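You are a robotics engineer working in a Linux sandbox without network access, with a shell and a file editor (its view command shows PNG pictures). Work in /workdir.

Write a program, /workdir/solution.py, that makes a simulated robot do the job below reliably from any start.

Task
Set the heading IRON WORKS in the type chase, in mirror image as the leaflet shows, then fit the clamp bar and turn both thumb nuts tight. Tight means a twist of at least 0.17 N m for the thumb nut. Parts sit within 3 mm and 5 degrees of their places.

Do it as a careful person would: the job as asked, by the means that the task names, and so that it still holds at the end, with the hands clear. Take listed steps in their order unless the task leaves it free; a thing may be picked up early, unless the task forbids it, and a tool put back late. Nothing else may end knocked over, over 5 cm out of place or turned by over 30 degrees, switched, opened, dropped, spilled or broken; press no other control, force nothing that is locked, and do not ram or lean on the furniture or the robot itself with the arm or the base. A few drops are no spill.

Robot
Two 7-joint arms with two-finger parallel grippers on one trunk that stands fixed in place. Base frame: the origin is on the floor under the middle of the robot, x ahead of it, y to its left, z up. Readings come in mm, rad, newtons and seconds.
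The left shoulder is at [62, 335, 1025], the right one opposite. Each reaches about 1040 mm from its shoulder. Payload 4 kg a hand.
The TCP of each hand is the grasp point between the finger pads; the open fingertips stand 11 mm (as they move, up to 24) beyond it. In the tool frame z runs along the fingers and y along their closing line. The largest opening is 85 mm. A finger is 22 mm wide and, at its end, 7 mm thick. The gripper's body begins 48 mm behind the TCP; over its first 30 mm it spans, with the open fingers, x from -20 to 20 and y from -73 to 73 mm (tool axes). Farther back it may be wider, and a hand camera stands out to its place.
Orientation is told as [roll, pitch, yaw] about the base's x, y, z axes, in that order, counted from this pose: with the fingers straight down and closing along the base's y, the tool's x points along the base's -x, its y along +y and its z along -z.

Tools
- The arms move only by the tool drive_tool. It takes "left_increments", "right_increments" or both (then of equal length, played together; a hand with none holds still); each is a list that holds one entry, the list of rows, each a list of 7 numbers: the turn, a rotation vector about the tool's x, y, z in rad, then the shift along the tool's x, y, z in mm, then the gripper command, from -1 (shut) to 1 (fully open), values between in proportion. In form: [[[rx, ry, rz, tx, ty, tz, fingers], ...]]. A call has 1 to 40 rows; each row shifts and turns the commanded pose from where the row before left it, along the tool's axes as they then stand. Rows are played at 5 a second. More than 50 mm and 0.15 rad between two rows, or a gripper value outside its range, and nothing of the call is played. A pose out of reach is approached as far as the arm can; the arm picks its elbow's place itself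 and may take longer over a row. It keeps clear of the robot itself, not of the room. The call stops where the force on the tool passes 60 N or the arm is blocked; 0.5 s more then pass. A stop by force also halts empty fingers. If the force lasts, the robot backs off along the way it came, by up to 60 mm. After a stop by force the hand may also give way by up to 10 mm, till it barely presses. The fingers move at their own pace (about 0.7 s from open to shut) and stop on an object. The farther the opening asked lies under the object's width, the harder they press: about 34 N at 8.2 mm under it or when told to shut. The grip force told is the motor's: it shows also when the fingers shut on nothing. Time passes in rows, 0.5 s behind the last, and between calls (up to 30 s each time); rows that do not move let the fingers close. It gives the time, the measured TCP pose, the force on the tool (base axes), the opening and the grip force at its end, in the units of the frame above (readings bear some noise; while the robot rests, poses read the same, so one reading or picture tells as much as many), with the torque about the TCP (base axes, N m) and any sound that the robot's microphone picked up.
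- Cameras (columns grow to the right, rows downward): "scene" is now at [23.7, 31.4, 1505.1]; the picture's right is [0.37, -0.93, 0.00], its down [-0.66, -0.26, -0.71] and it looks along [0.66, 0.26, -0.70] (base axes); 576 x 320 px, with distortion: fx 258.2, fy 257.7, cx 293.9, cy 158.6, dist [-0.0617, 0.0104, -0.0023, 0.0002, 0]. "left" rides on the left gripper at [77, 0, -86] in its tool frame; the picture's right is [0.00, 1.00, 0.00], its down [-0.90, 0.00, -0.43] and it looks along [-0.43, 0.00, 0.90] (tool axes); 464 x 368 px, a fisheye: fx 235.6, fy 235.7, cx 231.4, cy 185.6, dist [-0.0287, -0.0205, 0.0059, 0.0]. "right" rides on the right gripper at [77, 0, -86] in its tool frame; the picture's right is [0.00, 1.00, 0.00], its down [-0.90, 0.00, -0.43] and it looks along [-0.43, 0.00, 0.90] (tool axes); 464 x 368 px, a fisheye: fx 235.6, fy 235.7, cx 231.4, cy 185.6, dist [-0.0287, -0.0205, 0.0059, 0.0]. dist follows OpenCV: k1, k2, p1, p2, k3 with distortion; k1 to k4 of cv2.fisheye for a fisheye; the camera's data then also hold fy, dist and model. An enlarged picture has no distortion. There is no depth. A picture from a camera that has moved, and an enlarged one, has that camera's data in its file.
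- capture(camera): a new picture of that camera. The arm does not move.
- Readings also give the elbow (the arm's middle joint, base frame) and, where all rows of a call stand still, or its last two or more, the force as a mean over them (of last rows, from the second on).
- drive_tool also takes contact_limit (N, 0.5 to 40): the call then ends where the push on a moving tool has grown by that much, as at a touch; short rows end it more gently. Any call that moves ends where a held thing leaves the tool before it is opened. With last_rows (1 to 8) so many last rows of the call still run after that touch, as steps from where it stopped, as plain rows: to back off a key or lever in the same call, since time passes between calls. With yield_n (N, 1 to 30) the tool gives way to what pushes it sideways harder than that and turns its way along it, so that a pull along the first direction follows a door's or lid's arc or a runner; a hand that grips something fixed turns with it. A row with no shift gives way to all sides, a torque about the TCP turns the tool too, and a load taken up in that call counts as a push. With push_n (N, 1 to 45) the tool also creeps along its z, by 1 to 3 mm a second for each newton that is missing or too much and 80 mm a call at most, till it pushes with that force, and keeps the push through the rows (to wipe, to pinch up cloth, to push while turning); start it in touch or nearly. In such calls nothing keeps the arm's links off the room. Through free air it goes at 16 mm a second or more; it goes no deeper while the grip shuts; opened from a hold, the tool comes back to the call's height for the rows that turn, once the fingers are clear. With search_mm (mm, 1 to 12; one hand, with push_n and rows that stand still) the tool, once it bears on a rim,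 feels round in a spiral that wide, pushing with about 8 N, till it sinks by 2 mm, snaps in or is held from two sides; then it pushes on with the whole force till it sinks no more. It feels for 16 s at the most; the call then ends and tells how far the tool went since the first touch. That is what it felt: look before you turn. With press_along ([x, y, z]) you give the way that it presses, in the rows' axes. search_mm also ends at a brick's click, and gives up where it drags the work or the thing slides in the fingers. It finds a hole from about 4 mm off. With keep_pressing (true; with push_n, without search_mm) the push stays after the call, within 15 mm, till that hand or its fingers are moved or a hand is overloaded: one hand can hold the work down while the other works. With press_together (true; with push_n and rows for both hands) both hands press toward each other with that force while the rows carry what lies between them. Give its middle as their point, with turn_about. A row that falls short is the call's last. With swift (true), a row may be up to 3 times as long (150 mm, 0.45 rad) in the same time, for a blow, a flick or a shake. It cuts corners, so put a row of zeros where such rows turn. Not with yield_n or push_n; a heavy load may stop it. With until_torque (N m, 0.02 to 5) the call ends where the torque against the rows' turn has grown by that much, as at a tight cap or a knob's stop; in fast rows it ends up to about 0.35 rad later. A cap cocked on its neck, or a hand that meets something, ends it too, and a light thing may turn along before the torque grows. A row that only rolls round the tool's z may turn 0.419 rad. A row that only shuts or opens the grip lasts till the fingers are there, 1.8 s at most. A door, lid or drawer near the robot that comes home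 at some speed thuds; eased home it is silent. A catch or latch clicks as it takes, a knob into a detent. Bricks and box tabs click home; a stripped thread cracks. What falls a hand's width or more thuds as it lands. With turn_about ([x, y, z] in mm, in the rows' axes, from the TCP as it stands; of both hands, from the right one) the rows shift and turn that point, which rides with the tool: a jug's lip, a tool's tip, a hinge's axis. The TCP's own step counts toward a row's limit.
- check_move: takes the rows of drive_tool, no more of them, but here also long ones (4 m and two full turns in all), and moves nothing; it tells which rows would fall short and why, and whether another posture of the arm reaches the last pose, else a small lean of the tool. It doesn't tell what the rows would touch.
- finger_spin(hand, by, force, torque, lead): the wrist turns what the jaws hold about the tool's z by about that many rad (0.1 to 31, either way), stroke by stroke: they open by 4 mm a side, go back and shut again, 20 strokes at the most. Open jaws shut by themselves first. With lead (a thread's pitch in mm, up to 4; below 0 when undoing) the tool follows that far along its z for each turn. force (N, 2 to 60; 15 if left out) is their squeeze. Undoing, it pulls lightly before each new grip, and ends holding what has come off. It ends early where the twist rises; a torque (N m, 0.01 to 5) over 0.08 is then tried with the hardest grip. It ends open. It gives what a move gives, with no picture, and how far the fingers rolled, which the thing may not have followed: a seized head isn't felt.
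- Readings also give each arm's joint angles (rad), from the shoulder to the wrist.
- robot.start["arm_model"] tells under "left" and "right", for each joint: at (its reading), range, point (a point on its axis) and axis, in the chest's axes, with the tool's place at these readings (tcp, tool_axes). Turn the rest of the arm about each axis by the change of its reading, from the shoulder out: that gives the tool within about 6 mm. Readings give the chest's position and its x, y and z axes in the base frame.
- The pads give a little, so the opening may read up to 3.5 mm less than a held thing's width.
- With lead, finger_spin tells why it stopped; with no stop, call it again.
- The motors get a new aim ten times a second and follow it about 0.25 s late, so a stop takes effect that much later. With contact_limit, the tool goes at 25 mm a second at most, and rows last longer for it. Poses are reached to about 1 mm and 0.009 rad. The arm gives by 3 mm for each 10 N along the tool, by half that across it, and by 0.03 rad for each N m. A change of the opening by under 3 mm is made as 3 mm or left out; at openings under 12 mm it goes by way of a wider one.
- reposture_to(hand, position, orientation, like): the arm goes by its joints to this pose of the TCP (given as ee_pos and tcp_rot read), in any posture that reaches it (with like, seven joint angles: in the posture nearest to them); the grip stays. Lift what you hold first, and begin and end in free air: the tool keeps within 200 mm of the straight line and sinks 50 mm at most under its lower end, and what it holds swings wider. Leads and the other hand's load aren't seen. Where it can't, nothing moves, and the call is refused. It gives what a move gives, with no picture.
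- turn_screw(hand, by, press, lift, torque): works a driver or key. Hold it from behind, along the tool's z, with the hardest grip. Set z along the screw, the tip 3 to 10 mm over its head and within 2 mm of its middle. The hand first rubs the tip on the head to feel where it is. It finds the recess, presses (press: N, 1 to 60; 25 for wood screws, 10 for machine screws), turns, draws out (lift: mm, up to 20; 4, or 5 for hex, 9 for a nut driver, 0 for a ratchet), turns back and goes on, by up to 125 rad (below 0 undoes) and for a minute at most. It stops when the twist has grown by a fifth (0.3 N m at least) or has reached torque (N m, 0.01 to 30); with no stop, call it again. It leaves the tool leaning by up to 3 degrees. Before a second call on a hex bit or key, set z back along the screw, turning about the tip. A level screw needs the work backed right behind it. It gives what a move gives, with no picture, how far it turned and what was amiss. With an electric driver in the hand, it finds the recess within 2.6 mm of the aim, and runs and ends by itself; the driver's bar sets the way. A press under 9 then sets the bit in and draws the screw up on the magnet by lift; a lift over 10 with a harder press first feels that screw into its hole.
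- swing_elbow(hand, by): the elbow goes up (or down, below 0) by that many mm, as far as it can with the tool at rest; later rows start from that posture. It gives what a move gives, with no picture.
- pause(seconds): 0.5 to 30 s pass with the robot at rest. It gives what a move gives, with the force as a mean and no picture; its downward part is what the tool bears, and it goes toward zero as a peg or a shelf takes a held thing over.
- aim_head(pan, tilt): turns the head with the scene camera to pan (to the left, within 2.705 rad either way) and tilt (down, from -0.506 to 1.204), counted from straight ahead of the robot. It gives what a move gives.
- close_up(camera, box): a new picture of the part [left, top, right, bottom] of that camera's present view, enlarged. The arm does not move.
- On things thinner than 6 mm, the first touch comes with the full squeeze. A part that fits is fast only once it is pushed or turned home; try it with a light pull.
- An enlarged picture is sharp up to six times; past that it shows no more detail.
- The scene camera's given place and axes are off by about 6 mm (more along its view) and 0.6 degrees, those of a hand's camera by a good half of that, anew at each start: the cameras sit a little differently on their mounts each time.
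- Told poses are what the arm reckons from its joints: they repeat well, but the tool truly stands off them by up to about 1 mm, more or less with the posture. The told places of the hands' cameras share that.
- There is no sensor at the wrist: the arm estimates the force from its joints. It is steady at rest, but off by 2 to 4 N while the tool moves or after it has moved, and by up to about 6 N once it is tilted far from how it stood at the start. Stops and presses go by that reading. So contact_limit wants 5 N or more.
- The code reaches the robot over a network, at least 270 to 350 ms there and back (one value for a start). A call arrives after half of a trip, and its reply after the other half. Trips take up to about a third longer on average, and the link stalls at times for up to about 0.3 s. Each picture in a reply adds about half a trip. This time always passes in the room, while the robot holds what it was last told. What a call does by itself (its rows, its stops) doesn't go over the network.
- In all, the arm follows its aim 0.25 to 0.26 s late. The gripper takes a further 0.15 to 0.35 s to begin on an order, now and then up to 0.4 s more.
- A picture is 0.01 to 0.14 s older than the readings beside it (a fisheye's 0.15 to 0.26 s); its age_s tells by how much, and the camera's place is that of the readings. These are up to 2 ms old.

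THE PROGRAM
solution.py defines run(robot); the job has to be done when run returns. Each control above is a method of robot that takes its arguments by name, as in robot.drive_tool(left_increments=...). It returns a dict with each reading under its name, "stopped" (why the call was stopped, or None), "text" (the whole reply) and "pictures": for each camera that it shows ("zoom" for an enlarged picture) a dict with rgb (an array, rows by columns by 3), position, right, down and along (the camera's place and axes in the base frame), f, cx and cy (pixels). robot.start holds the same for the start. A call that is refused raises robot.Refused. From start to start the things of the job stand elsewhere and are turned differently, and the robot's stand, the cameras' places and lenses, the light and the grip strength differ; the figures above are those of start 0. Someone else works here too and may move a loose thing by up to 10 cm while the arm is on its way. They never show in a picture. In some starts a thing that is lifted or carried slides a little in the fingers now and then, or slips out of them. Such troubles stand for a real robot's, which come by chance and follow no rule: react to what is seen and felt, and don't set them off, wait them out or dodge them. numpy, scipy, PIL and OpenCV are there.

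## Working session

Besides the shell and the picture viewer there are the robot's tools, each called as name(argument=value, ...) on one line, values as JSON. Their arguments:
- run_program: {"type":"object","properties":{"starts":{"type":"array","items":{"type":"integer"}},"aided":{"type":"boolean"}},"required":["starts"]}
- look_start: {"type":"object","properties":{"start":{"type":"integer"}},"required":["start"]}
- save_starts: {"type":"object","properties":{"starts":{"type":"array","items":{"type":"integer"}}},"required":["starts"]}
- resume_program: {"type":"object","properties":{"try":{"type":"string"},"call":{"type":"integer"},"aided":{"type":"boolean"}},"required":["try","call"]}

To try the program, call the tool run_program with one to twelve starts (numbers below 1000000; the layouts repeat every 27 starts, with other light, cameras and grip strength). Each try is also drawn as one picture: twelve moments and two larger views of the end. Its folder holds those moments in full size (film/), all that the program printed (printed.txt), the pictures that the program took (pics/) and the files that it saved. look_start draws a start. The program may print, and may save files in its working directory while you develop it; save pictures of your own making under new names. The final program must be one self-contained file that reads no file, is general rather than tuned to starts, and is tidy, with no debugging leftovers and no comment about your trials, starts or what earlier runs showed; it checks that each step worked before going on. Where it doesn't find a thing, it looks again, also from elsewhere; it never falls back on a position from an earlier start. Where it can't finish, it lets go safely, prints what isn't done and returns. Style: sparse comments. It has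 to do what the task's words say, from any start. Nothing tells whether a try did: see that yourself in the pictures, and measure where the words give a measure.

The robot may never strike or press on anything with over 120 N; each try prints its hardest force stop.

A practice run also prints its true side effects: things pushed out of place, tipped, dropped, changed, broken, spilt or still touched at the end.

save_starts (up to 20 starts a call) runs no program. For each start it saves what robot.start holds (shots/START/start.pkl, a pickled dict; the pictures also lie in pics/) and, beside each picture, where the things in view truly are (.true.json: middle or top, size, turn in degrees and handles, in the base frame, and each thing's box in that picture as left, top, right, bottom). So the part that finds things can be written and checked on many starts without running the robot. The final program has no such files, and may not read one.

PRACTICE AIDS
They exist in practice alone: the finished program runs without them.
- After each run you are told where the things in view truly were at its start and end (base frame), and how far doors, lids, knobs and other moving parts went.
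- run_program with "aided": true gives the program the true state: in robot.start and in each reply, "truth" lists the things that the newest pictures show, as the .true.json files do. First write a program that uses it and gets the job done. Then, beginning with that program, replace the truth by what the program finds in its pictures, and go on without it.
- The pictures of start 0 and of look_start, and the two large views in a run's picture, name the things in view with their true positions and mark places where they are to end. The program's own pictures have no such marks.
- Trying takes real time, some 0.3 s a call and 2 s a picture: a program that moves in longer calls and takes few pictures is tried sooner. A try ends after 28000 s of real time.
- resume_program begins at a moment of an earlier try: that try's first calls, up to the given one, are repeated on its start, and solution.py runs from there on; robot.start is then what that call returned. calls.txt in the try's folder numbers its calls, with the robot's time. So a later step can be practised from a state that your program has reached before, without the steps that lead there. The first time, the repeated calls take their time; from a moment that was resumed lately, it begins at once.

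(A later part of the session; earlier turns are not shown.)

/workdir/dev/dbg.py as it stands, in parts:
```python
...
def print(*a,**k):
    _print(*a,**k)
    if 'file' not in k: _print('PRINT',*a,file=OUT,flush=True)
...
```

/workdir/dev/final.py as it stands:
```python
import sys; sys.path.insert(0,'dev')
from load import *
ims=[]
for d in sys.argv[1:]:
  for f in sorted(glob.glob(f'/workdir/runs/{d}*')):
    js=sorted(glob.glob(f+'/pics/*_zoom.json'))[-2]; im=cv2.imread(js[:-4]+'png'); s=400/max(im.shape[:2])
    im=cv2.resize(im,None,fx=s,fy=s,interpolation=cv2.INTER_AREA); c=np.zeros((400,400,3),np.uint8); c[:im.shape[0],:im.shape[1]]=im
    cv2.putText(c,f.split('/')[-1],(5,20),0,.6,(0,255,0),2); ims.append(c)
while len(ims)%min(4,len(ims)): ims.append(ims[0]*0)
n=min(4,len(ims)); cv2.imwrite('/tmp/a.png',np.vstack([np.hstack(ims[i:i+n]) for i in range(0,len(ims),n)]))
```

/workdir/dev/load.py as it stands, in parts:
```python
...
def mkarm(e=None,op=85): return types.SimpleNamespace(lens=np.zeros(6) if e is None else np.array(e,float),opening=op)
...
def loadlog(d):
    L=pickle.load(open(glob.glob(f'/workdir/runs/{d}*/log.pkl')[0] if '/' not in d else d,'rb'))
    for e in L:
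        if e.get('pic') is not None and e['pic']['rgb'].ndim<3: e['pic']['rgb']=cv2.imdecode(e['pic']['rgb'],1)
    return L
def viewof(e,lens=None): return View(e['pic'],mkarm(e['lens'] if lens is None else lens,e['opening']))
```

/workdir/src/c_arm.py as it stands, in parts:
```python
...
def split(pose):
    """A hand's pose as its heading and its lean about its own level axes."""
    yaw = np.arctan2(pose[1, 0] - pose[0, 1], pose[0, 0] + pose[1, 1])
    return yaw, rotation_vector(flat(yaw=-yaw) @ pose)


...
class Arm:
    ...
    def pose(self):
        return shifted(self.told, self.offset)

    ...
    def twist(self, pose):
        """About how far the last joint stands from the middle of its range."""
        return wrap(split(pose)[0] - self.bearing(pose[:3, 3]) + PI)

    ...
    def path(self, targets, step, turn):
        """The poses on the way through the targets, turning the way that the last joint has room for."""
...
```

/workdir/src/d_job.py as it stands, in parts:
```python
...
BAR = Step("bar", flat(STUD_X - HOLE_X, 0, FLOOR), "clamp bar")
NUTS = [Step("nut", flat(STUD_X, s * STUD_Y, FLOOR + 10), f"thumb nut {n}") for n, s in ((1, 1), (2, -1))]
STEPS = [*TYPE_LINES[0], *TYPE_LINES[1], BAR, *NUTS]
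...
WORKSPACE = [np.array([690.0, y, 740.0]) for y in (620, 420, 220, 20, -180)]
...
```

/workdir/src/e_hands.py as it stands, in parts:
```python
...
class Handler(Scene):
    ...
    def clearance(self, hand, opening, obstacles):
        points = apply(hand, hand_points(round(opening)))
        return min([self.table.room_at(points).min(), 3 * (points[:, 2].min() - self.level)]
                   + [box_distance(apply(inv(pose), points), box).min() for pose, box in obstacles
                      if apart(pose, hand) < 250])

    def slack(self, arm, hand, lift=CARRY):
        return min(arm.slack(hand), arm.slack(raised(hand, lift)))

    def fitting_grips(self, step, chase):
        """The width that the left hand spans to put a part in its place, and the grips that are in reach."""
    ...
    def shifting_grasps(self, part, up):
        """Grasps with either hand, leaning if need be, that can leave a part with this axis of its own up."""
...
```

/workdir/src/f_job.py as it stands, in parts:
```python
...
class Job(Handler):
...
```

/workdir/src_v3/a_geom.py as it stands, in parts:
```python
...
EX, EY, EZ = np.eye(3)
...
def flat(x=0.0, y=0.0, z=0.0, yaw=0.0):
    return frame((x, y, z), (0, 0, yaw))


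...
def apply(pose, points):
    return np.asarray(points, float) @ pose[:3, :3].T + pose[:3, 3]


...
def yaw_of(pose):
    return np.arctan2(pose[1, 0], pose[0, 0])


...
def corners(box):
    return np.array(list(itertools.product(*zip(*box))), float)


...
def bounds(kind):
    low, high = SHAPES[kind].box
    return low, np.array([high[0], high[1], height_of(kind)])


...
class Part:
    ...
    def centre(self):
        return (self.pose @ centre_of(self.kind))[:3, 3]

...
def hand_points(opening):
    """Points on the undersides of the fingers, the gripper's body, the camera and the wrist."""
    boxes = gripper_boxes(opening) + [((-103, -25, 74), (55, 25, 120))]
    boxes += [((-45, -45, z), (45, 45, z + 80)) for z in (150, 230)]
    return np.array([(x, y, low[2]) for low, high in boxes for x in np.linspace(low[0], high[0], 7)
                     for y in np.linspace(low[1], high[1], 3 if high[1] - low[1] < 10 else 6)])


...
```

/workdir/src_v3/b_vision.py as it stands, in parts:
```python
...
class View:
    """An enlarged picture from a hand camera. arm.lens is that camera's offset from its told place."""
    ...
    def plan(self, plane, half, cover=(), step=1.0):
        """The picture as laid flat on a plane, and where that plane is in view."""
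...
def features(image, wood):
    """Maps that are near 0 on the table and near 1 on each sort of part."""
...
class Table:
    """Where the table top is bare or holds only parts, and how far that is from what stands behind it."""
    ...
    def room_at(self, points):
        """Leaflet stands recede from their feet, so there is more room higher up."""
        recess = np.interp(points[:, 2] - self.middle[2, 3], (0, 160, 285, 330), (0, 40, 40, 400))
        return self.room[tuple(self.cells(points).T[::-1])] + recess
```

```bash
cd /workdir; grep SURVEY runs/025*/trace.txt | cut -c1-520; python dev/final.py 025; cat dev/plan.py
```

```text
runs/025_start121/trace.txt:SURVEY level 740.1 lens [-2.55 -0.99  1.87  0.3   0.55 -0.17] [('spacer', 571, 324, 0.93), ('O', 730, 461, 0.91), ('spacer', 598, 462, 0.91), ('S', 821, 418, 0.9), ('W', 612, 176, 0.9), ('O', 591, -32, 0.9), ('N', 679, 616, 0.9), ('K', 796, -208, 0.9), ('E', 687, 559, 0.89), ('M', 768, 560, 0.89), ('R', 600, 237, 0.87), ('I', 604, 587, 0.87), ('nut', 609, 39, 0.85), ('nut', 522, 108, 0.85), ('R', 540, 410, 0.84), ('bar', 710, -2, 0.78)]
runs/025_start122/trace.txt:SURVEY level 740.37 lens [ 0.9  -1.23 -4.42 -0.91  0.22  0.14] [('spacer', 787, 449, 0.9), ('spacer', 699, 393, 0.89), ('S', 676, 613, 0.85), ('O', 546, 98, 0.78), ('E', 691, 560, 0.74), ('nut', 589, 1, 0.73), ('R', 623, 459, 0.73), ('K', 585, 181, 0.73), ('nut', 714, -38, 0.73), ('O', 560, 494, 0.72), ('I', 634, 639, 0.71), ('M', 770, 561, 0.71), ('R', 575, 316, 0.69), ('bar', 748, -145, 0.69), ('W', 612, 251, 0.69), ('N', 630, 335, 0.68)]
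runs/025_start123/trace.txt:SURVEY level 737.8 lens [ 0.79 -4.62 -7.33  0.85  0.66 -0.71] [('spacer', 552, 391, 0.9), ('spacer', 551, 315, 0.88), ('S', 759, 463, 0.81), ('K', 757, 34, 0.8), ('O', 614, 87, 0.76), ('I', 628, 503, 0.75), ('R', 634, 150, 0.75), ('O', 712, 692, 0.74), ('E', 691, 609, 0.74), ('nut', 741, 82, 0.73), ('W', 567, 147, 0.72), ('M', 772, 609, 0.7), ('bar', 593, -39, 0.68), ('R', 582, 529, 0.68), ('N', 611, 426, 0.68), ('nut', 631, 276, 0.6)]
runs/025_start124/trace.txt:SURVEY level 740.19 lens [ 0.88  2.2   4.21  0.15 -0.05 -0.  ] [('spacer', 733, 484, 0.94), ('spacer', 553, -26, 0.92), ('S', 538, 475, 0.9), ('nut', 635, 89, 0.9), ('I', 628, 546, 0.87), ('nut', 696, -32, 0.86), ('O', 671, 394, 0.86), ('K', 584, 296, 0.86), ('O', 558, 127, 0.85), ('R', 761, 397, 0.85), ('M', 772, 560, 0.85), ('E', 692, 559, 0.84), ('R', 813, 312, 0.79), ('bar', 581, -151, 0.77), ('N', 605, 467, 0.75), ('W', 574, 227, 0.72)]
runs/025_start126/trace.txt:SURVEY level 740.87 lens [-2.19 -1.64 10.   -0.22  0.62 -0.22] [('spacer', 627, 379, 0.94), ('W', 608, 187, 0.92), ('O', 720, 649, 0.92), ('S', 583, 259, 0.92), ('E', 691, 560, 0.91), ('M', 771, 561, 0.9), ('O', 679, -79, 0.9), ('N', 655, 505, 0.9), ('K', 555, -188, 0.9), ('spacer', 545, 453, 0.89), ('R', 571, 541, 0.88), ('I', 635, 283, 0.86), ('R', 709, 406, 0.86), ('nut', 761, -162, 0.83), ('bar', 649, 9, 0.77), ('nut', 866, 275, 0.73)]
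runs/025_start127/trace.txt:SURVEY level 740.06 lens [-1.39 -0.81 -1.29  0.26 -0.03 -0.09] [('spacer', 737, 507, 0.88), ('spacer', 661, 64, 0.84), ('S', 562, 413, 0.73), ('nut', 770, -108, 0.73), ('O', 717, 457, 0.73), ('E', 689, 610, 0.72), ('nut', 660, 5, 0.72), ('bar', 769, 2, 0.71), ('O', 571, 116, 0.71), ('K', 720, 99, 0.7), ('W', 648, -47, 0.68), ('R', 667, 660, 0.67), ('N', 634, 542, 0.66), ('M', 768, 610, 0.66), ('I', 716, 409, 0.66), ('R', 637, 383, 0.64)]
runs/025_start128/trace.txt:SURVEY level 739.68 lens [-0.76  1.43  3.3   0.    0.2  -0.26] [('spacer', 760, -56, 0.85), ('spacer', 799, 475, 0.85), ('S', 689, 397, 0.8), ('E', 691, 560, 0.74), ('O', 656, 491, 0.73), ('nut', 681, 24, 0.72), ('nut', 584, -60, 0.72), ('R', 742, 389, 0.7), ('K', 629, 225, 0.69), ('bar', 675, -125, 0.69), ('O', 547, 339, 0.68), ('W', 776, 26, 0.67), ('N', 668, 607, 0.67), ('M', 770, 558, 0.66), ('R', 576, 256, 0.65), ('I', 553, 454, 0.64)]
runs/025_start129/trace.txt:SURVEY level 740.3 lens [-0.45 -3.12 -2.5  -0.05  0.38  0.07] [('spacer', 732, 411, 0.91), ('spacer', 535, 323, 0.87), ('nut', 792, 130, 0.74), ('S', 575, 429, 0.73), ('bar', 720, 58, 0.72), ('O', 768, 490, 0.71), ('N', 816, 194, 0.69), ('nut', 612, 76, 0.69), ('R', 572, 232, 0.69), ('E', 691, 559, 0.69), ('I', 605, 328, 0.68), ('O', 545, 84, 0.68), ('M', 772, 560, 0.67), ('R', 575, 497, 0.67), ('W', 658, -129, 0.66), ('K', 565, -55, 0.64)]
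runs/025_start130/trace.txt:SURVEY level 740.04 lens [ 2.4   1.34  6.17 -0.52 -0.2  -0.1 ] [('spacer', 626, 468, 0.92), ('spacer', 541, -93, 0.9), ('S', 612, 383, 0.88), ('nut', 712, 343, 0.84), ('W', 825, 7, 0.83), ('E', 690, 559, 0.83), ('I', 615, 151, 0.82), ('O', 599, 95, 0.81), ('R', 628, 537, 0.8), ('nut', 551, 218, 0.79), ('bar', 659, -57, 0.79), ('K', 801, 128, 0.77), ('O', 814, 323, 0.77), ('N', 772, 436, 0.77), ('M', 771, 560, 0.76), ('R', 545, 356, 0.74)]
runs/025_start131/trace.txt:SURVEY level 740.71 lens [-1.47 -1.31  3.85  0.3   0.71  0.47] [('spacer', 639, 536, 0.93), ('spacer', 708, 11, 0.92), ('nut', 616, 223, 0.91), ('S', 685, 496, 0.9), ('O', 671, 395, 0.9), ('O', 541, 59, 0.9), ('nut', 745, 72, 0.89), ('E', 689, 558, 0.88), ('I', 598, 620, 0.88), ('W', 614, 148, 0.87), ('M', 769, 559, 0.86), ('K', 602, 81, 0.85), ('R', 593, 490, 0.82), ('N', 762, 388, 0.82), ('R', 619, 354, 0.8), ('bar', 748, -132, 0.79)]
runs/025_start132/trace.txt:SURVEY level 739.99 lens [-0.92 -1.12 -3.66  0.39  0.5  -0.07] [('spacer', 579, -15, 0.91), ('spacer', 828, 385, 0.9), ('K', 816, 17, 0.9), ('M', 770, 560, 0.9), ('O', 636, 480, 0.9), ('E', 690, 559, 0.89), ('S', 551, 472, 0.89), ('N', 678, 418, 0.88), ('O', 638, 43, 0.88), ('W', 556, -79, 0.88), ('I', 585, 300, 0.87), ('R', 770, 344, 0.84), ('R', 611, 247, 0.82), ('nut', 588, 49, 0.81), ('nut', 673, -98, 0.79), ('bar', 708, -201, 0.78)]
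runs/025_start134/trace.txt:SURVEY level 740.1 lens [-1.44  0.68 -2.4  -0.18  0.02 -0.15] [('spacer', 773, 92, 0.88), ('spacer', 652, 272, 0.88), ('S', 594, 456, 0.82), ('I', 795, 444, 0.78), ('nut', 799, 145, 0.77), ('bar', 598, -119, 0.75), ('E', 688, 560, 0.75), ('R', 733, 436, 0.75), ('R', 660, 466, 0.75), ('O', 561, 204, 0.74), ('W', 651, 127, 0.73), ('K', 553, 371, 0.72), ('N', 587, 315, 0.72), ('O', 624, 394, 0.71), ('M', 768, 559, 0.7), ('nut', 624, 212, 0.68)]
import sys; sys.path.insert(0,'dev')
from load import *
def layout(n):
    T={}
    for f in glob.glob(f'/workdir/shots/{n}/**/*.true.json',recursive=True):
        t=json.load(open(f)); t=t.get('things',t) if isinstance(t,dict) else t
        for q in t: T[(q['name'],round(q['centre'][0]),round(q['centre'][1]))]=q
    P=[Part(kind_of(t['name']),flat(*t['centre'][:2],740,np.radians(t['yaw']))) for t in T.values() if kind_of(t['name'])]
    for k,x in (('E',690),('M',770)):
        if not any(p.kind==k for p in P): P.append(Part(k,flat(x,560,740,-PI/2)))
    return P
class FJob(Job):
    def __init__(s,n,rng=None):
        st=pickle.load(open(f'/workdir/shots/{n}/start.pkl','rb')); Job.__init__(s,types.SimpleNamespace(start=st))
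        P=layout(n); s.chase=[p for p in P if p.kind=='chase'][0].pose; s.loose=[p for p in P if p.kind!='chase']; s.level=740.; s.ev=[]; s.c0=s.chase.copy()
        t=Table.__new__(Table); t.middle=flat(690,220,740); Y,X=np.mgrid[-700:701:4,-700:701:4]; X=X+690; Y=Y+220
        xb=max(858,max([p.pose[0,3] for p in s.loose if p.pose[1,3]>237])+38)
        top=(X>485)&(Y<790)&~((X>xb)&(Y>250))&~((X>868)&(Y>-184)&(Y<=250))&(X<1000)
        t.inside=ndimage.distance_transform_edt(top)*4; b=~top&np.maximum.accumulate(top,axis=1); t.room=(ndimage.distance_transform_edt(~b)-ndimage.distance_transform_edt(b))*4; s.table=t; s.active=s.left
        if rng is not None:
            for p in s.loose:
                if p.kind in 'EM' or rng.random()>.3: continue
                for _ in range(20):
                    a=rng.uniform(0,2*PI); q=flat(*(p.pose[:2,3]+rng.uniform(30,100)*np.array([np.cos(a),np.sin(a)])),740,rng.uniform(-PI,PI)); r=norm(p.shape.size[:2])/2
                    if t.margin(q[:3,3])>r+10 and all(box_distance(apply(inv(o),q[:3,3]),b)>r+8 for o,b in s.obstacles(p)): p.pose=q; break
        spots=[p.centre for p in s.loose]+list(apply(s.chase,corners(bounds("chase")))); s.firm_ground=cv2.convexHull(np.float32(spots)[:,:2].copy())
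    def recheck(s,part,g): s.active=g.arm; return True
    def pick(s,part,g): s.loose.remove(part); s.held,s.grasp=part,g
    def put_down(s,pose):
        l=split(s.grasp.grip)[1][1]; s.ev.append(f'{s.held.kind[:3]}{s.grasp.arm.side[0].upper()}{l:.1f}'); s.held.pose=pose; s.loose.append(s.held); s.held=None
    def drag_chase(s,g,way): s.chase=shifted(s.chase,way); s.ev.append(f'CH{norm(way):.0f}')
    def seek(s,*a): raise RuntimeError('seek')
    def carry(s,pose): assert s.left.slack(pose@s.grasp.grip)>-1,'bad grip'
    def line_up(s,step): pass
    def inspect_hold(s): pass
    def take_stock(s): s.disturbed=False
    def fit_block(s,step): s.held=None
    fit_bar=fit_nut=fit_block
    def survey(s): pass
if __name__=='__main__':
    seed=int(sys.argv[1]); N=[int(a) for a in sys.argv[2:]] or range(27)
    for n in N:
        j=FJob(n,np.random.default_rng(seed*100+n) if seed else None); t=time.time(); j.robot.Refused=KeyError
        try: j.run(); r='ok' if not j.todo else 'FAIL'
        except RuntimeError as e: st=j.todo[0]; r=f'FAIL {st.name}: {e} {[(*p.pose[:2,3].round(),round(np.degrees(yaw_of(p.pose)))) for p in j.loose+j.lost if p.kind==st.kind]}'.replace('np.float64','')
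        if r!='ok' or not seed: print(n,r,' '.join(j.ev),round(time.time()-t,1),flush=True)
```

View /tmp/a.png

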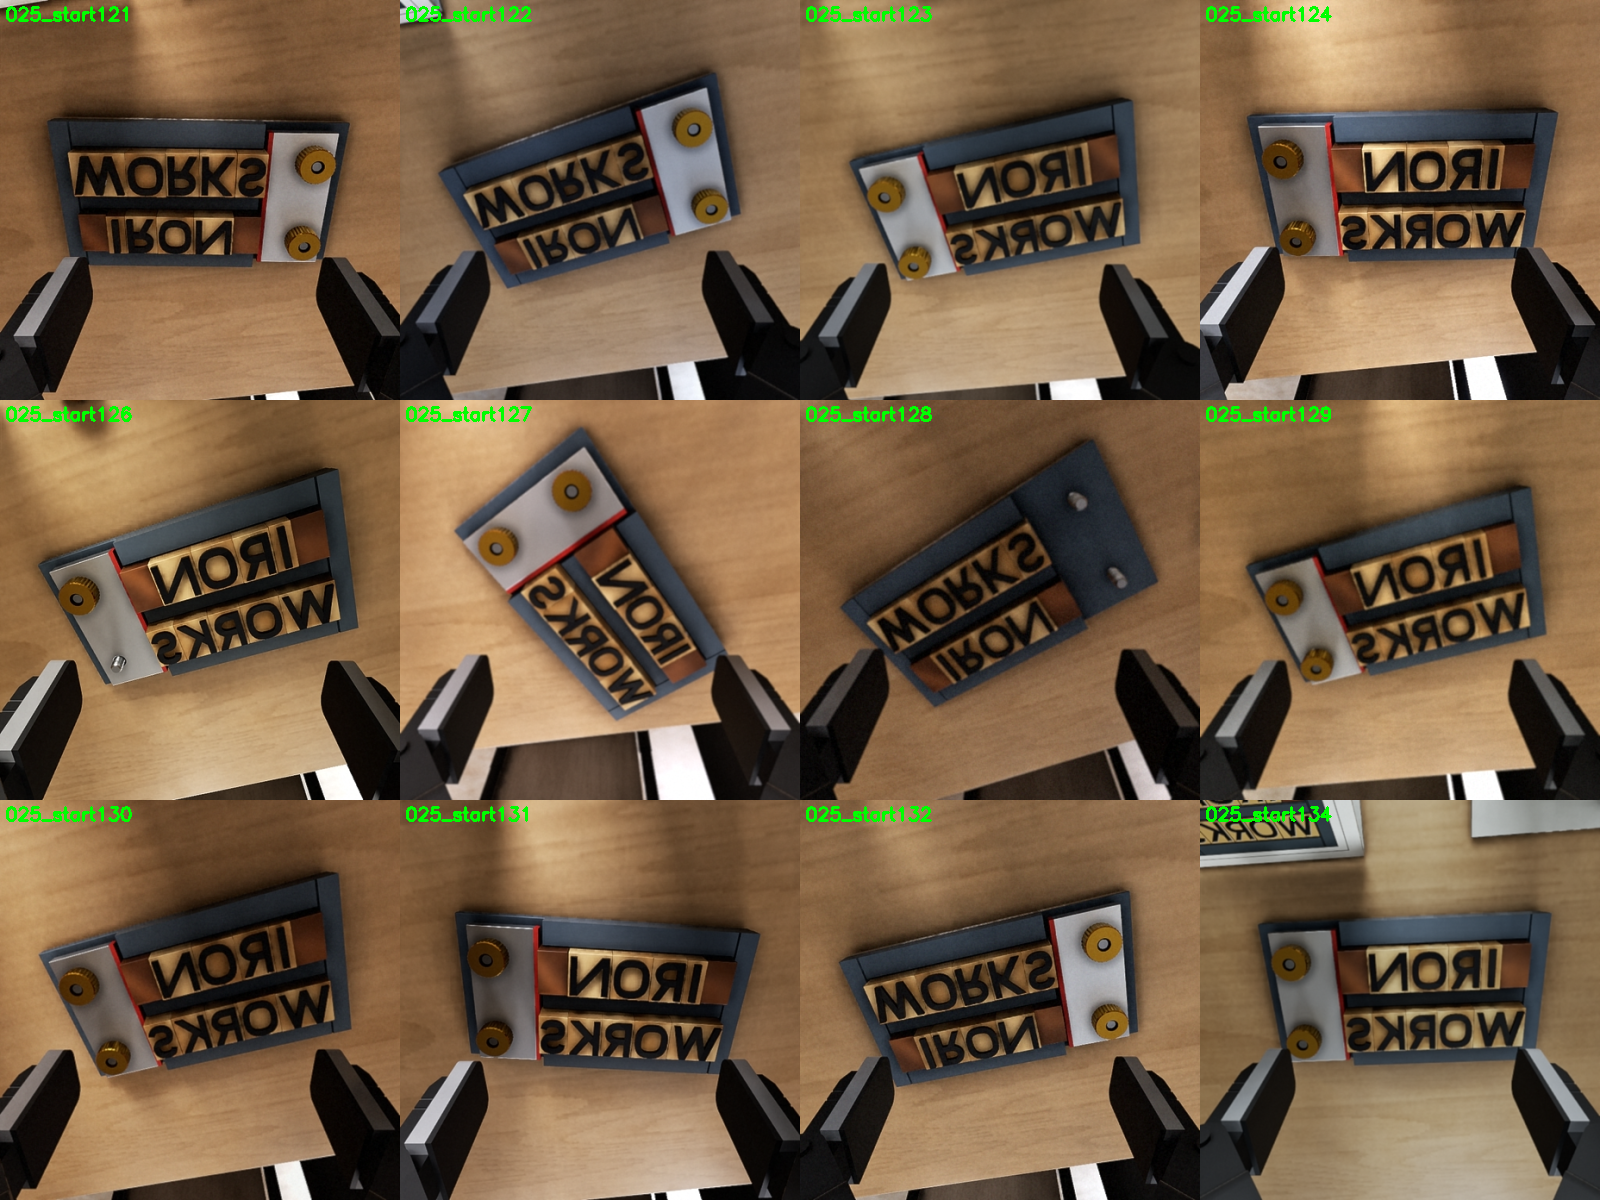

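```bash
cd /workdir; cat > dev/jlog.py <<'EOF'
import sys; sys.path.insert(0,'dev')
from load import *
def job_from(d,idx=None,L=None):
    L=L or loadlog(d); f=glob.glob(f'/workdir/runs/{d}*')[0]
    st=pickle.load(open('/workdir/shots/0/start.pkl','rb')); j=Job(types.SimpleNamespace(start=st,Refused=KeyError))
    k=[i for i,e in enumerate(L) if e['loose']][0]
    s=[i for i in range(k) if L[i]['tag'].startswith('sweep<survey')][-5:]
    e=L[k]; j.left.lens=e['lens']; views=[View(L[i]['pic'],mkarm(e['lens'],L[i]['opening'])) for i in s]
    j.level=e['level']; j.table=Table(views,flat(*WORKSPACE[2][:2],j.level),e['chase'])
    j.firm_ground=cv2.convexHull(np.float32([q[1][:3,3] for q in e['loose']]+list(apply(e['chase'],corners(bounds('chase')))))[:,:2].copy())
    e=L[k if idx is None else idx]; j.chase=e['chase']; j.done={STEPS[i] for i in e['done']}; j.loose=[Part(*q) for q in e['loose']]; j.active=j.left; j.views=views
    return j,L
def tmap(j,z=3):
    ims=[v.plan(j.table.middle,700,step=4) for v in j.views]
    im=sum(i*s[...,None] for i,s in ims)/(sum(s for i,s in ims)[...,None]+1e-6)
    im=cv2.resize((255*(im/255)**.7).astype(np.uint8)[...,::-1],None,fx=z,fy=z)
    for m,c in ((j.table.room>0,(0,0,255)),(j.table.inside>0,(0,255,0))):
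        cs,_=cv2.findContours(cv2.resize(m.astype(np.uint8),None,fx=z,fy=z,interpolation=0),cv2.RETR_LIST,cv2.CHAIN_APPROX_NONE); cv2.drawContours(im,cs,-1,c,1)
    return np.ascontiguousarray(np.rot90(im[::-1],1)[::1,::1])
EOF
cat > /tmp/t.py <<'EOF'
import sys; sys.path.insert(0,'dev')
from jlog import *
ims=[]
for d,kind,step in (('025_start126','nut',NUTS[1]),('025_start128','bar',BAR)):
    j,L=job_from(d,-1)
    print(j.chase[:3,3],np.degrees(yaw_of(j.chase)),[(p.kind,p.pose[:3,3]) for p in j.loose],L[-1]['lost'])
    part=Part(*L[-1]['lost'][0]); j.loose.append(part)
    print('fit grips',[np.degrees(yaw_of(j.chase@step.place@g)) for g in j.fitting_grips(step,j.chase)[1]])
    G=j.shifting_grasps(part,EZ); print(len(G),[(g.arm.side,np.degrees(split(part.pose@g.grip)[0]).round(),split(g.grip)[1]) for g in G])
    print('room',j.table.room_at(part.centre[None]))
    ims.append(tmap(j)[200:800,0:1050])
cv2.imwrite('/tmp/a.png',np.vstack(ims))
EOF
python /tmp/t.py
```

```text
[721.08 247.16 740.43] -89.8327197736137 [('E', array([691.72, 560.99, 740.87])), ('M', array([771.08, 561.42, 740.87]))] [('nut', array([[  1.  ,   0.  ,   0.  , 867.9 ],
       [ -0.  ,   1.  ,   0.  , 275.52],
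       [  0.  ,   0.  ,   1.  , 740.87],
       [  0.  ,   0.  ,   0.  ,   1.  ]]))]
fit grips [np.float64(178.73138709997247)]
0 []
room [21.5]
[694.15 184.33 739.39] 98.82937796350707 [('nut', array([680.88,  23.  , 739.68])), ('nut', array([585.17, -60.57, 739.68])), ('E', array([691.18, 560.69, 739.68])), ('M', array([770.98, 558.92, 739.68]))] [('bar', array([[  -0.85,   -0.52,    0.  ,  674.38],
       [   0.52,   -0.85,    0.  , -121.94],
       [   0.  ,    0.  ,    1.  ,  739.68],
       [   0.  ,    0.  ,    0.  ,    1.  ]]))]
fit grips [np.float64(-171.17062203649294), np.float64(8.829377963507072)]
12 [('right', np.float64(-122.0), array([0., 0., 0.])), ('right', np.float64(-122.0), array([0., 0., 0.])), ('right', np.float64(-122.0), array([0., 0., 0.])), ('right', np.float64(58.0), array([0., 0., 0.])), ('right', np.float64(58.0), array([0., 0., 0.])), ('right', np.float64(-122.0), array([0., 0., 0.])), ('right', np.float64(58.0), array([0., 0., 0.])), ('right', np.float64(-122.0), array([0., 0., 0.])), ('right', np.float64(-122.0), array([0., 0., 0.])), ('right', np.float64(58.0), array([0., 0., 0.])), ('right', np.float64(-122.0), array([-0. , -0.1,  0. ])), ('right', np.float64(-122.0), array([0. , 0.1, 0. ]))]
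room [189.25]
```

View /tmp/a.png

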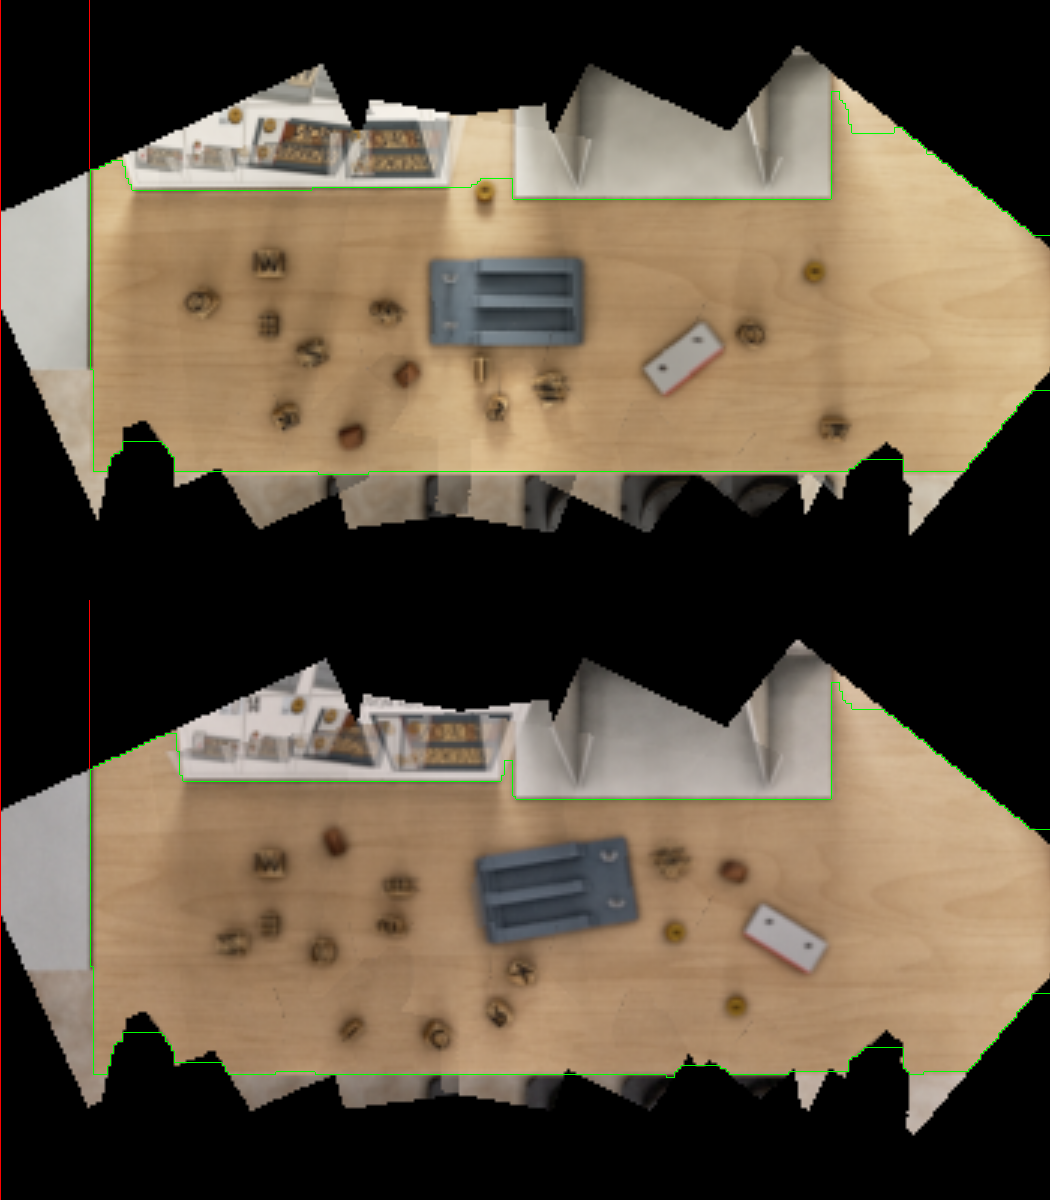

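```bash
cd /workdir; cat > /tmp/t.py <<'EOF'
import sys; sys.path.insert(0,'dev')
from jlog import *
j,L=job_from('025_start126',-1)
part=Part(*L[-1]['lost'][0]); j.loose.append(part)
cap={}
j.workable=lambda part,options,obst,most=12: cap.update(o=options,ob=obst)
j.shifting_grasps(part,EZ)
R=[]
for cost,arm,grip,w in cap['o']:
    h=part.pose@grip; s=j.slack(arm,h)
    if s>-5:
        pts=apply(h,hand_points(round(w+7))); ra=j.table.room_at(pts)
        R.append((j.clearance(h,w+7,cap['ob']),s,arm.side,arm.twist(h),split(grip)[1][1],ra.min(),hand_points(round(w+7))[ra.argmin()],pts[:,2].min()-j.level))
print(len(R))
for r in sorted(R,key=lambda r:-r[0])[:25]: print(*[np.round(v,2) if not isinstance(v,str) else v for v in r])
ims=[cv2.resize(v.rgb[...,::-1].astype(np.uint8),None,fx=1.5,fy=1.5) for v in (j.views[1],j.views[2],viewof(L[-4]))]
h=max(i.shape[0] for i in ims); cv2.imwrite('/tmp/a.png',np.hstack([np.pad(i,((0,h-i.shape[0]),(0,0),(0,0))) for i in ims]))
EOF
python /tmp/t.py
```

```text
730
-1.32 17.04 left 0.07 0.5 -1.32 [-11.   -22.5  -23.68] 0.19
-1.45 -1.15 left 0.05 0.6 -1.45 [-11.   -22.5  -23.68] -0.01
-1.67 21.27 left 0.05 0.5 -1.67 [-11.   -22.5  -23.68] 0.95
-2.33 -4.96 left 0.07 0.6 -1.09 [-11.   -22.5  -23.68] -0.78
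-3.07 36.01 left -0.34 0.4 -1.65 [-103.  -25.   74.] -1.02
-3.07 40.83 left 0.06 0.4 0.86 [-103.   25.   74.] -1.02
-3.66 2.89 left -2.64 -0.6 -3.66 [  6.   -55.5   15.32] -0.01
-3.66 2.89 left 0.5 0.6 -3.66 [-6.   55.5  15.32] -0.01
-3.73 4.24 left -2.65 -0.4 -3.73 [  6.   -55.5   15.32] -1.02
-3.73 38.92 left 0.49 0.4 -3.73 [-6.   55.5  15.32] -1.02
-3.85 38.58 left 0.07 0.4 -3.85 [-103.  -25.   74.] 1.2
-3.99 4.3 left -2.65 -0.5 -3.99 [  0.   -55.5   15.32] 0.95
-3.99 22.09 left 0.49 0.5 -3.99 [ 0.   55.5  15.32] 0.95
-4.31 3.95 left -2.65 -0.4 -4.31 [  0.   -55.5   15.32] -1.02
-4.34 -2.93 left 0.07 0.6 -4.34 [-11.   -22.5  -23.68] 2.22
-4.47 38.17 left 0.07 0.4 -4.47 [-103.  -25.   74.] -1.3
-4.57 19.26 left 0.07 0.5 -4.57 [-11.   -22.5  -23.68] 3.19
-4.91 -4.51 left 0.1 0.6 -4.91 [-11.   -22.5  -23.68] -0.01
-5.09 2.53 left -0.32 0.6 -5.09 [-11.   -22.5  -23.68] -0.78
-5.09 -3.4 left 0.07 0.6 -5.09 [-11.   -22.5  -23.68] -0.78
-5.32 23.51 left -0.32 0.5 -5.32 [-11.   -22.5  -23.68] 0.19
-5.32 18.78 left 0.07 0.5 -5.32 [-11.   -22.5  -23.68] 0.19
-5.65 37.87 left -0.34 0.4 -5.65 [-103.  -25.   74.] -1.02
-5.98 3.64 left -2.66 -0.4 -5.98 [ 20. -73.  48.] 1.96
-6.09 4.62 left -2.65 -0.5 -4.02 [  6.   -55.5   15.32] -2.03
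```

View /tmp/a.png

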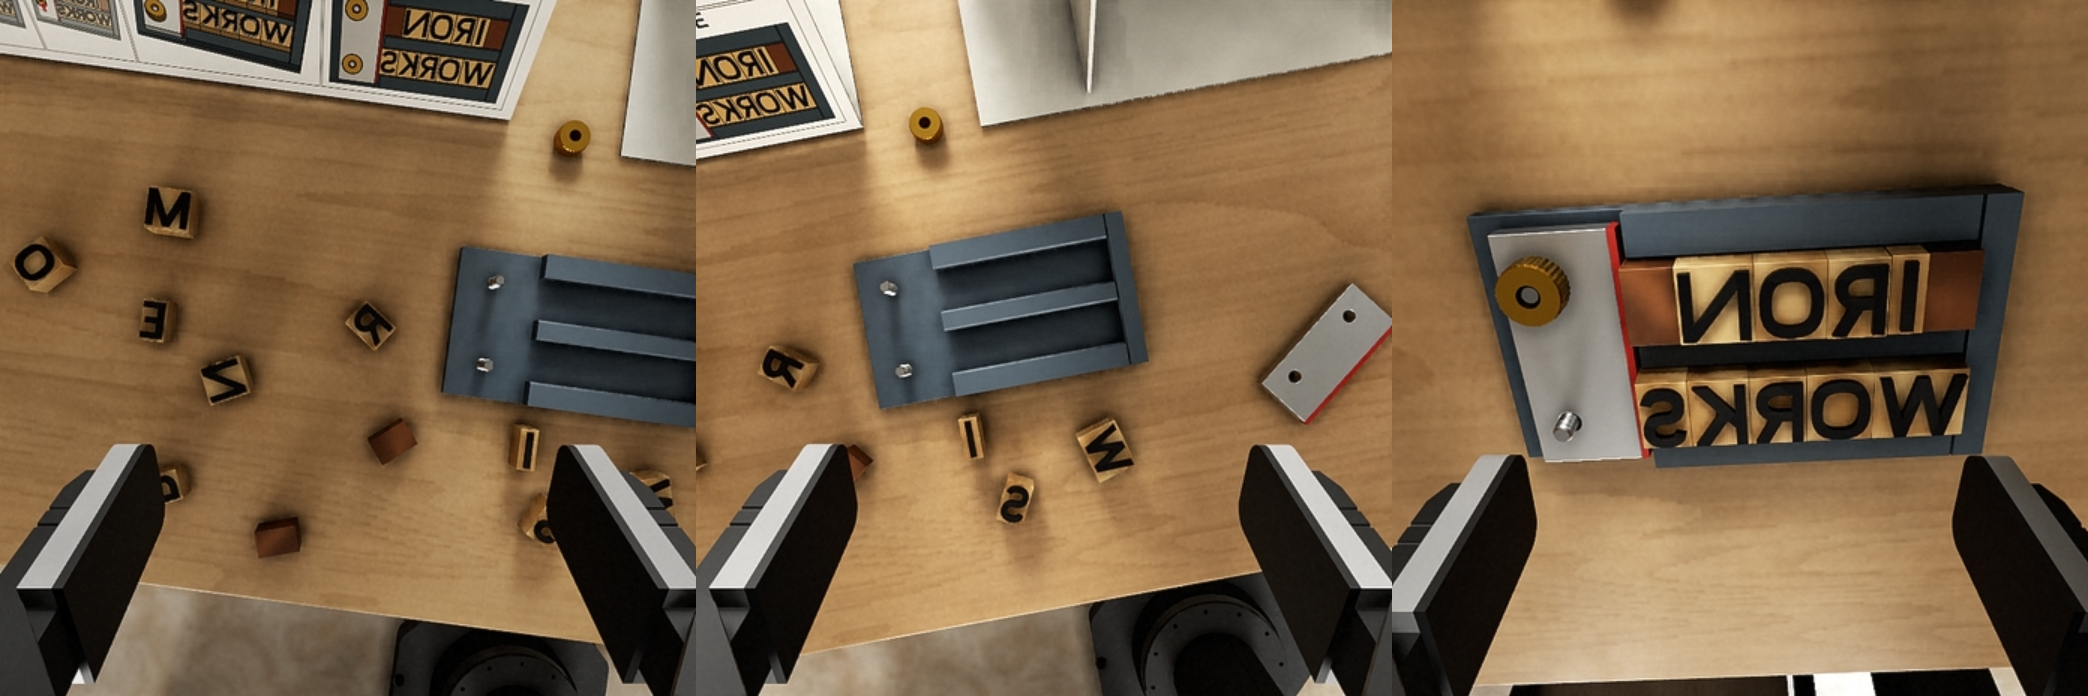

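```bash
cd /workdir; cat > dev/cache.py <<'EOF'
import sys,os; sys.path.insert(0,'dev')
from load import *
os.makedirs('/tmp/sv',exist_ok=True)
for f in sorted(glob.glob('/workdir/runs/0*/log.pkl')):
    d=f.split('/')[-2]
    if int(d[:3])<16 or os.path.exists(f'/tmp/sv/{d}.pkl'): continue
    L=pickle.load(open(f,'rb')); ks=[i for i,e in enumerate(L) if e['loose']]
    if not ks or not L[0]['tag'].startswith('sweep'): continue
    k=ks[0]
    while k<len(L)-1 and 'survey' in L[k]['tag']: k+=1
    pickle.dump(L[:ks[0]+1],open(f'/tmp/sv/{d}.pkl','wb'))
print(sorted(os.listdir('/tmp/sv')))
EOF
python dev/cache.py; cat > /tmp/t.py <<'EOF'
import sys; sys.path.insert(0,'dev')
from jlog import *
ims=[]
for f in sorted(glob.glob('/tmp/sv/*.pkl'))[int(sys.argv[1]):][:16]:
    d=f[8:-4]; j,L=job_from(d,L=loadlog(f))
    best=np.full((351,351),9.)
    for v in j.views:
        im,seen=v.plan(j.table.middle,700,step=4); m=features(im,v.wood); best=np.where(seen,np.minimum(best,m['cold']),best)
    c=np.zeros((351,351,3),np.uint8)
    for lo,hi,col in ((-9,.3,(60,120,160)),(.3,.4,(0,200,0)),(.4,.5,(0,255,255)),(.5,.6,(0,0,255)),(.6,.7,(255,0,255)),(.7,2,(200,200,200))): c[(best>=lo)&(best<hi)]=col
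    c=np.ascontiguousarray(np.rot90(c[::-1],1))[80:245]; c=cv2.resize(c,None,fx=1.4,fy=1.4,interpolation=0); cv2.putText(c,d,(5,15),0,.5,(255,255,255),1); ims.append(c)
while len(ims)%4: ims.append(ims[0]*0)
cv2.imwrite(f'/tmp/a{sys.argv[1]}.png',np.vstack([np.hstack(ims[i:i+4]) for i in range(0,len(ims),4)]))
EOF
python /tmp/t.py 0 & python /tmp/t.py 16; wait
```

```text
['016_start37.pkl', '016_start52.pkl', '017_start118.pkl', '017_start120.pkl', '017_start125.pkl', '017_start133.pkl', '018_start108.pkl', '018_start109.pkl', '018_start110.pkl', '018_start112.pkl', '018_start113.pkl', '018_start114.pkl', '024_start111.pkl', '024_start115.pkl', '024_start116.pkl', '024_start117.pkl', '024_start119.pkl', '024_start160.pkl', '025_start121.pkl', '025_start122.pkl', '025_start123.pkl', '025_start124.pkl', '025_start126.pkl', '025_start127.pkl', '025_start128.pkl', '025_start129.pkl', '025_start130.pkl', '025_start131.pkl', '025_start132.pkl', '025_start134.pkl']
```

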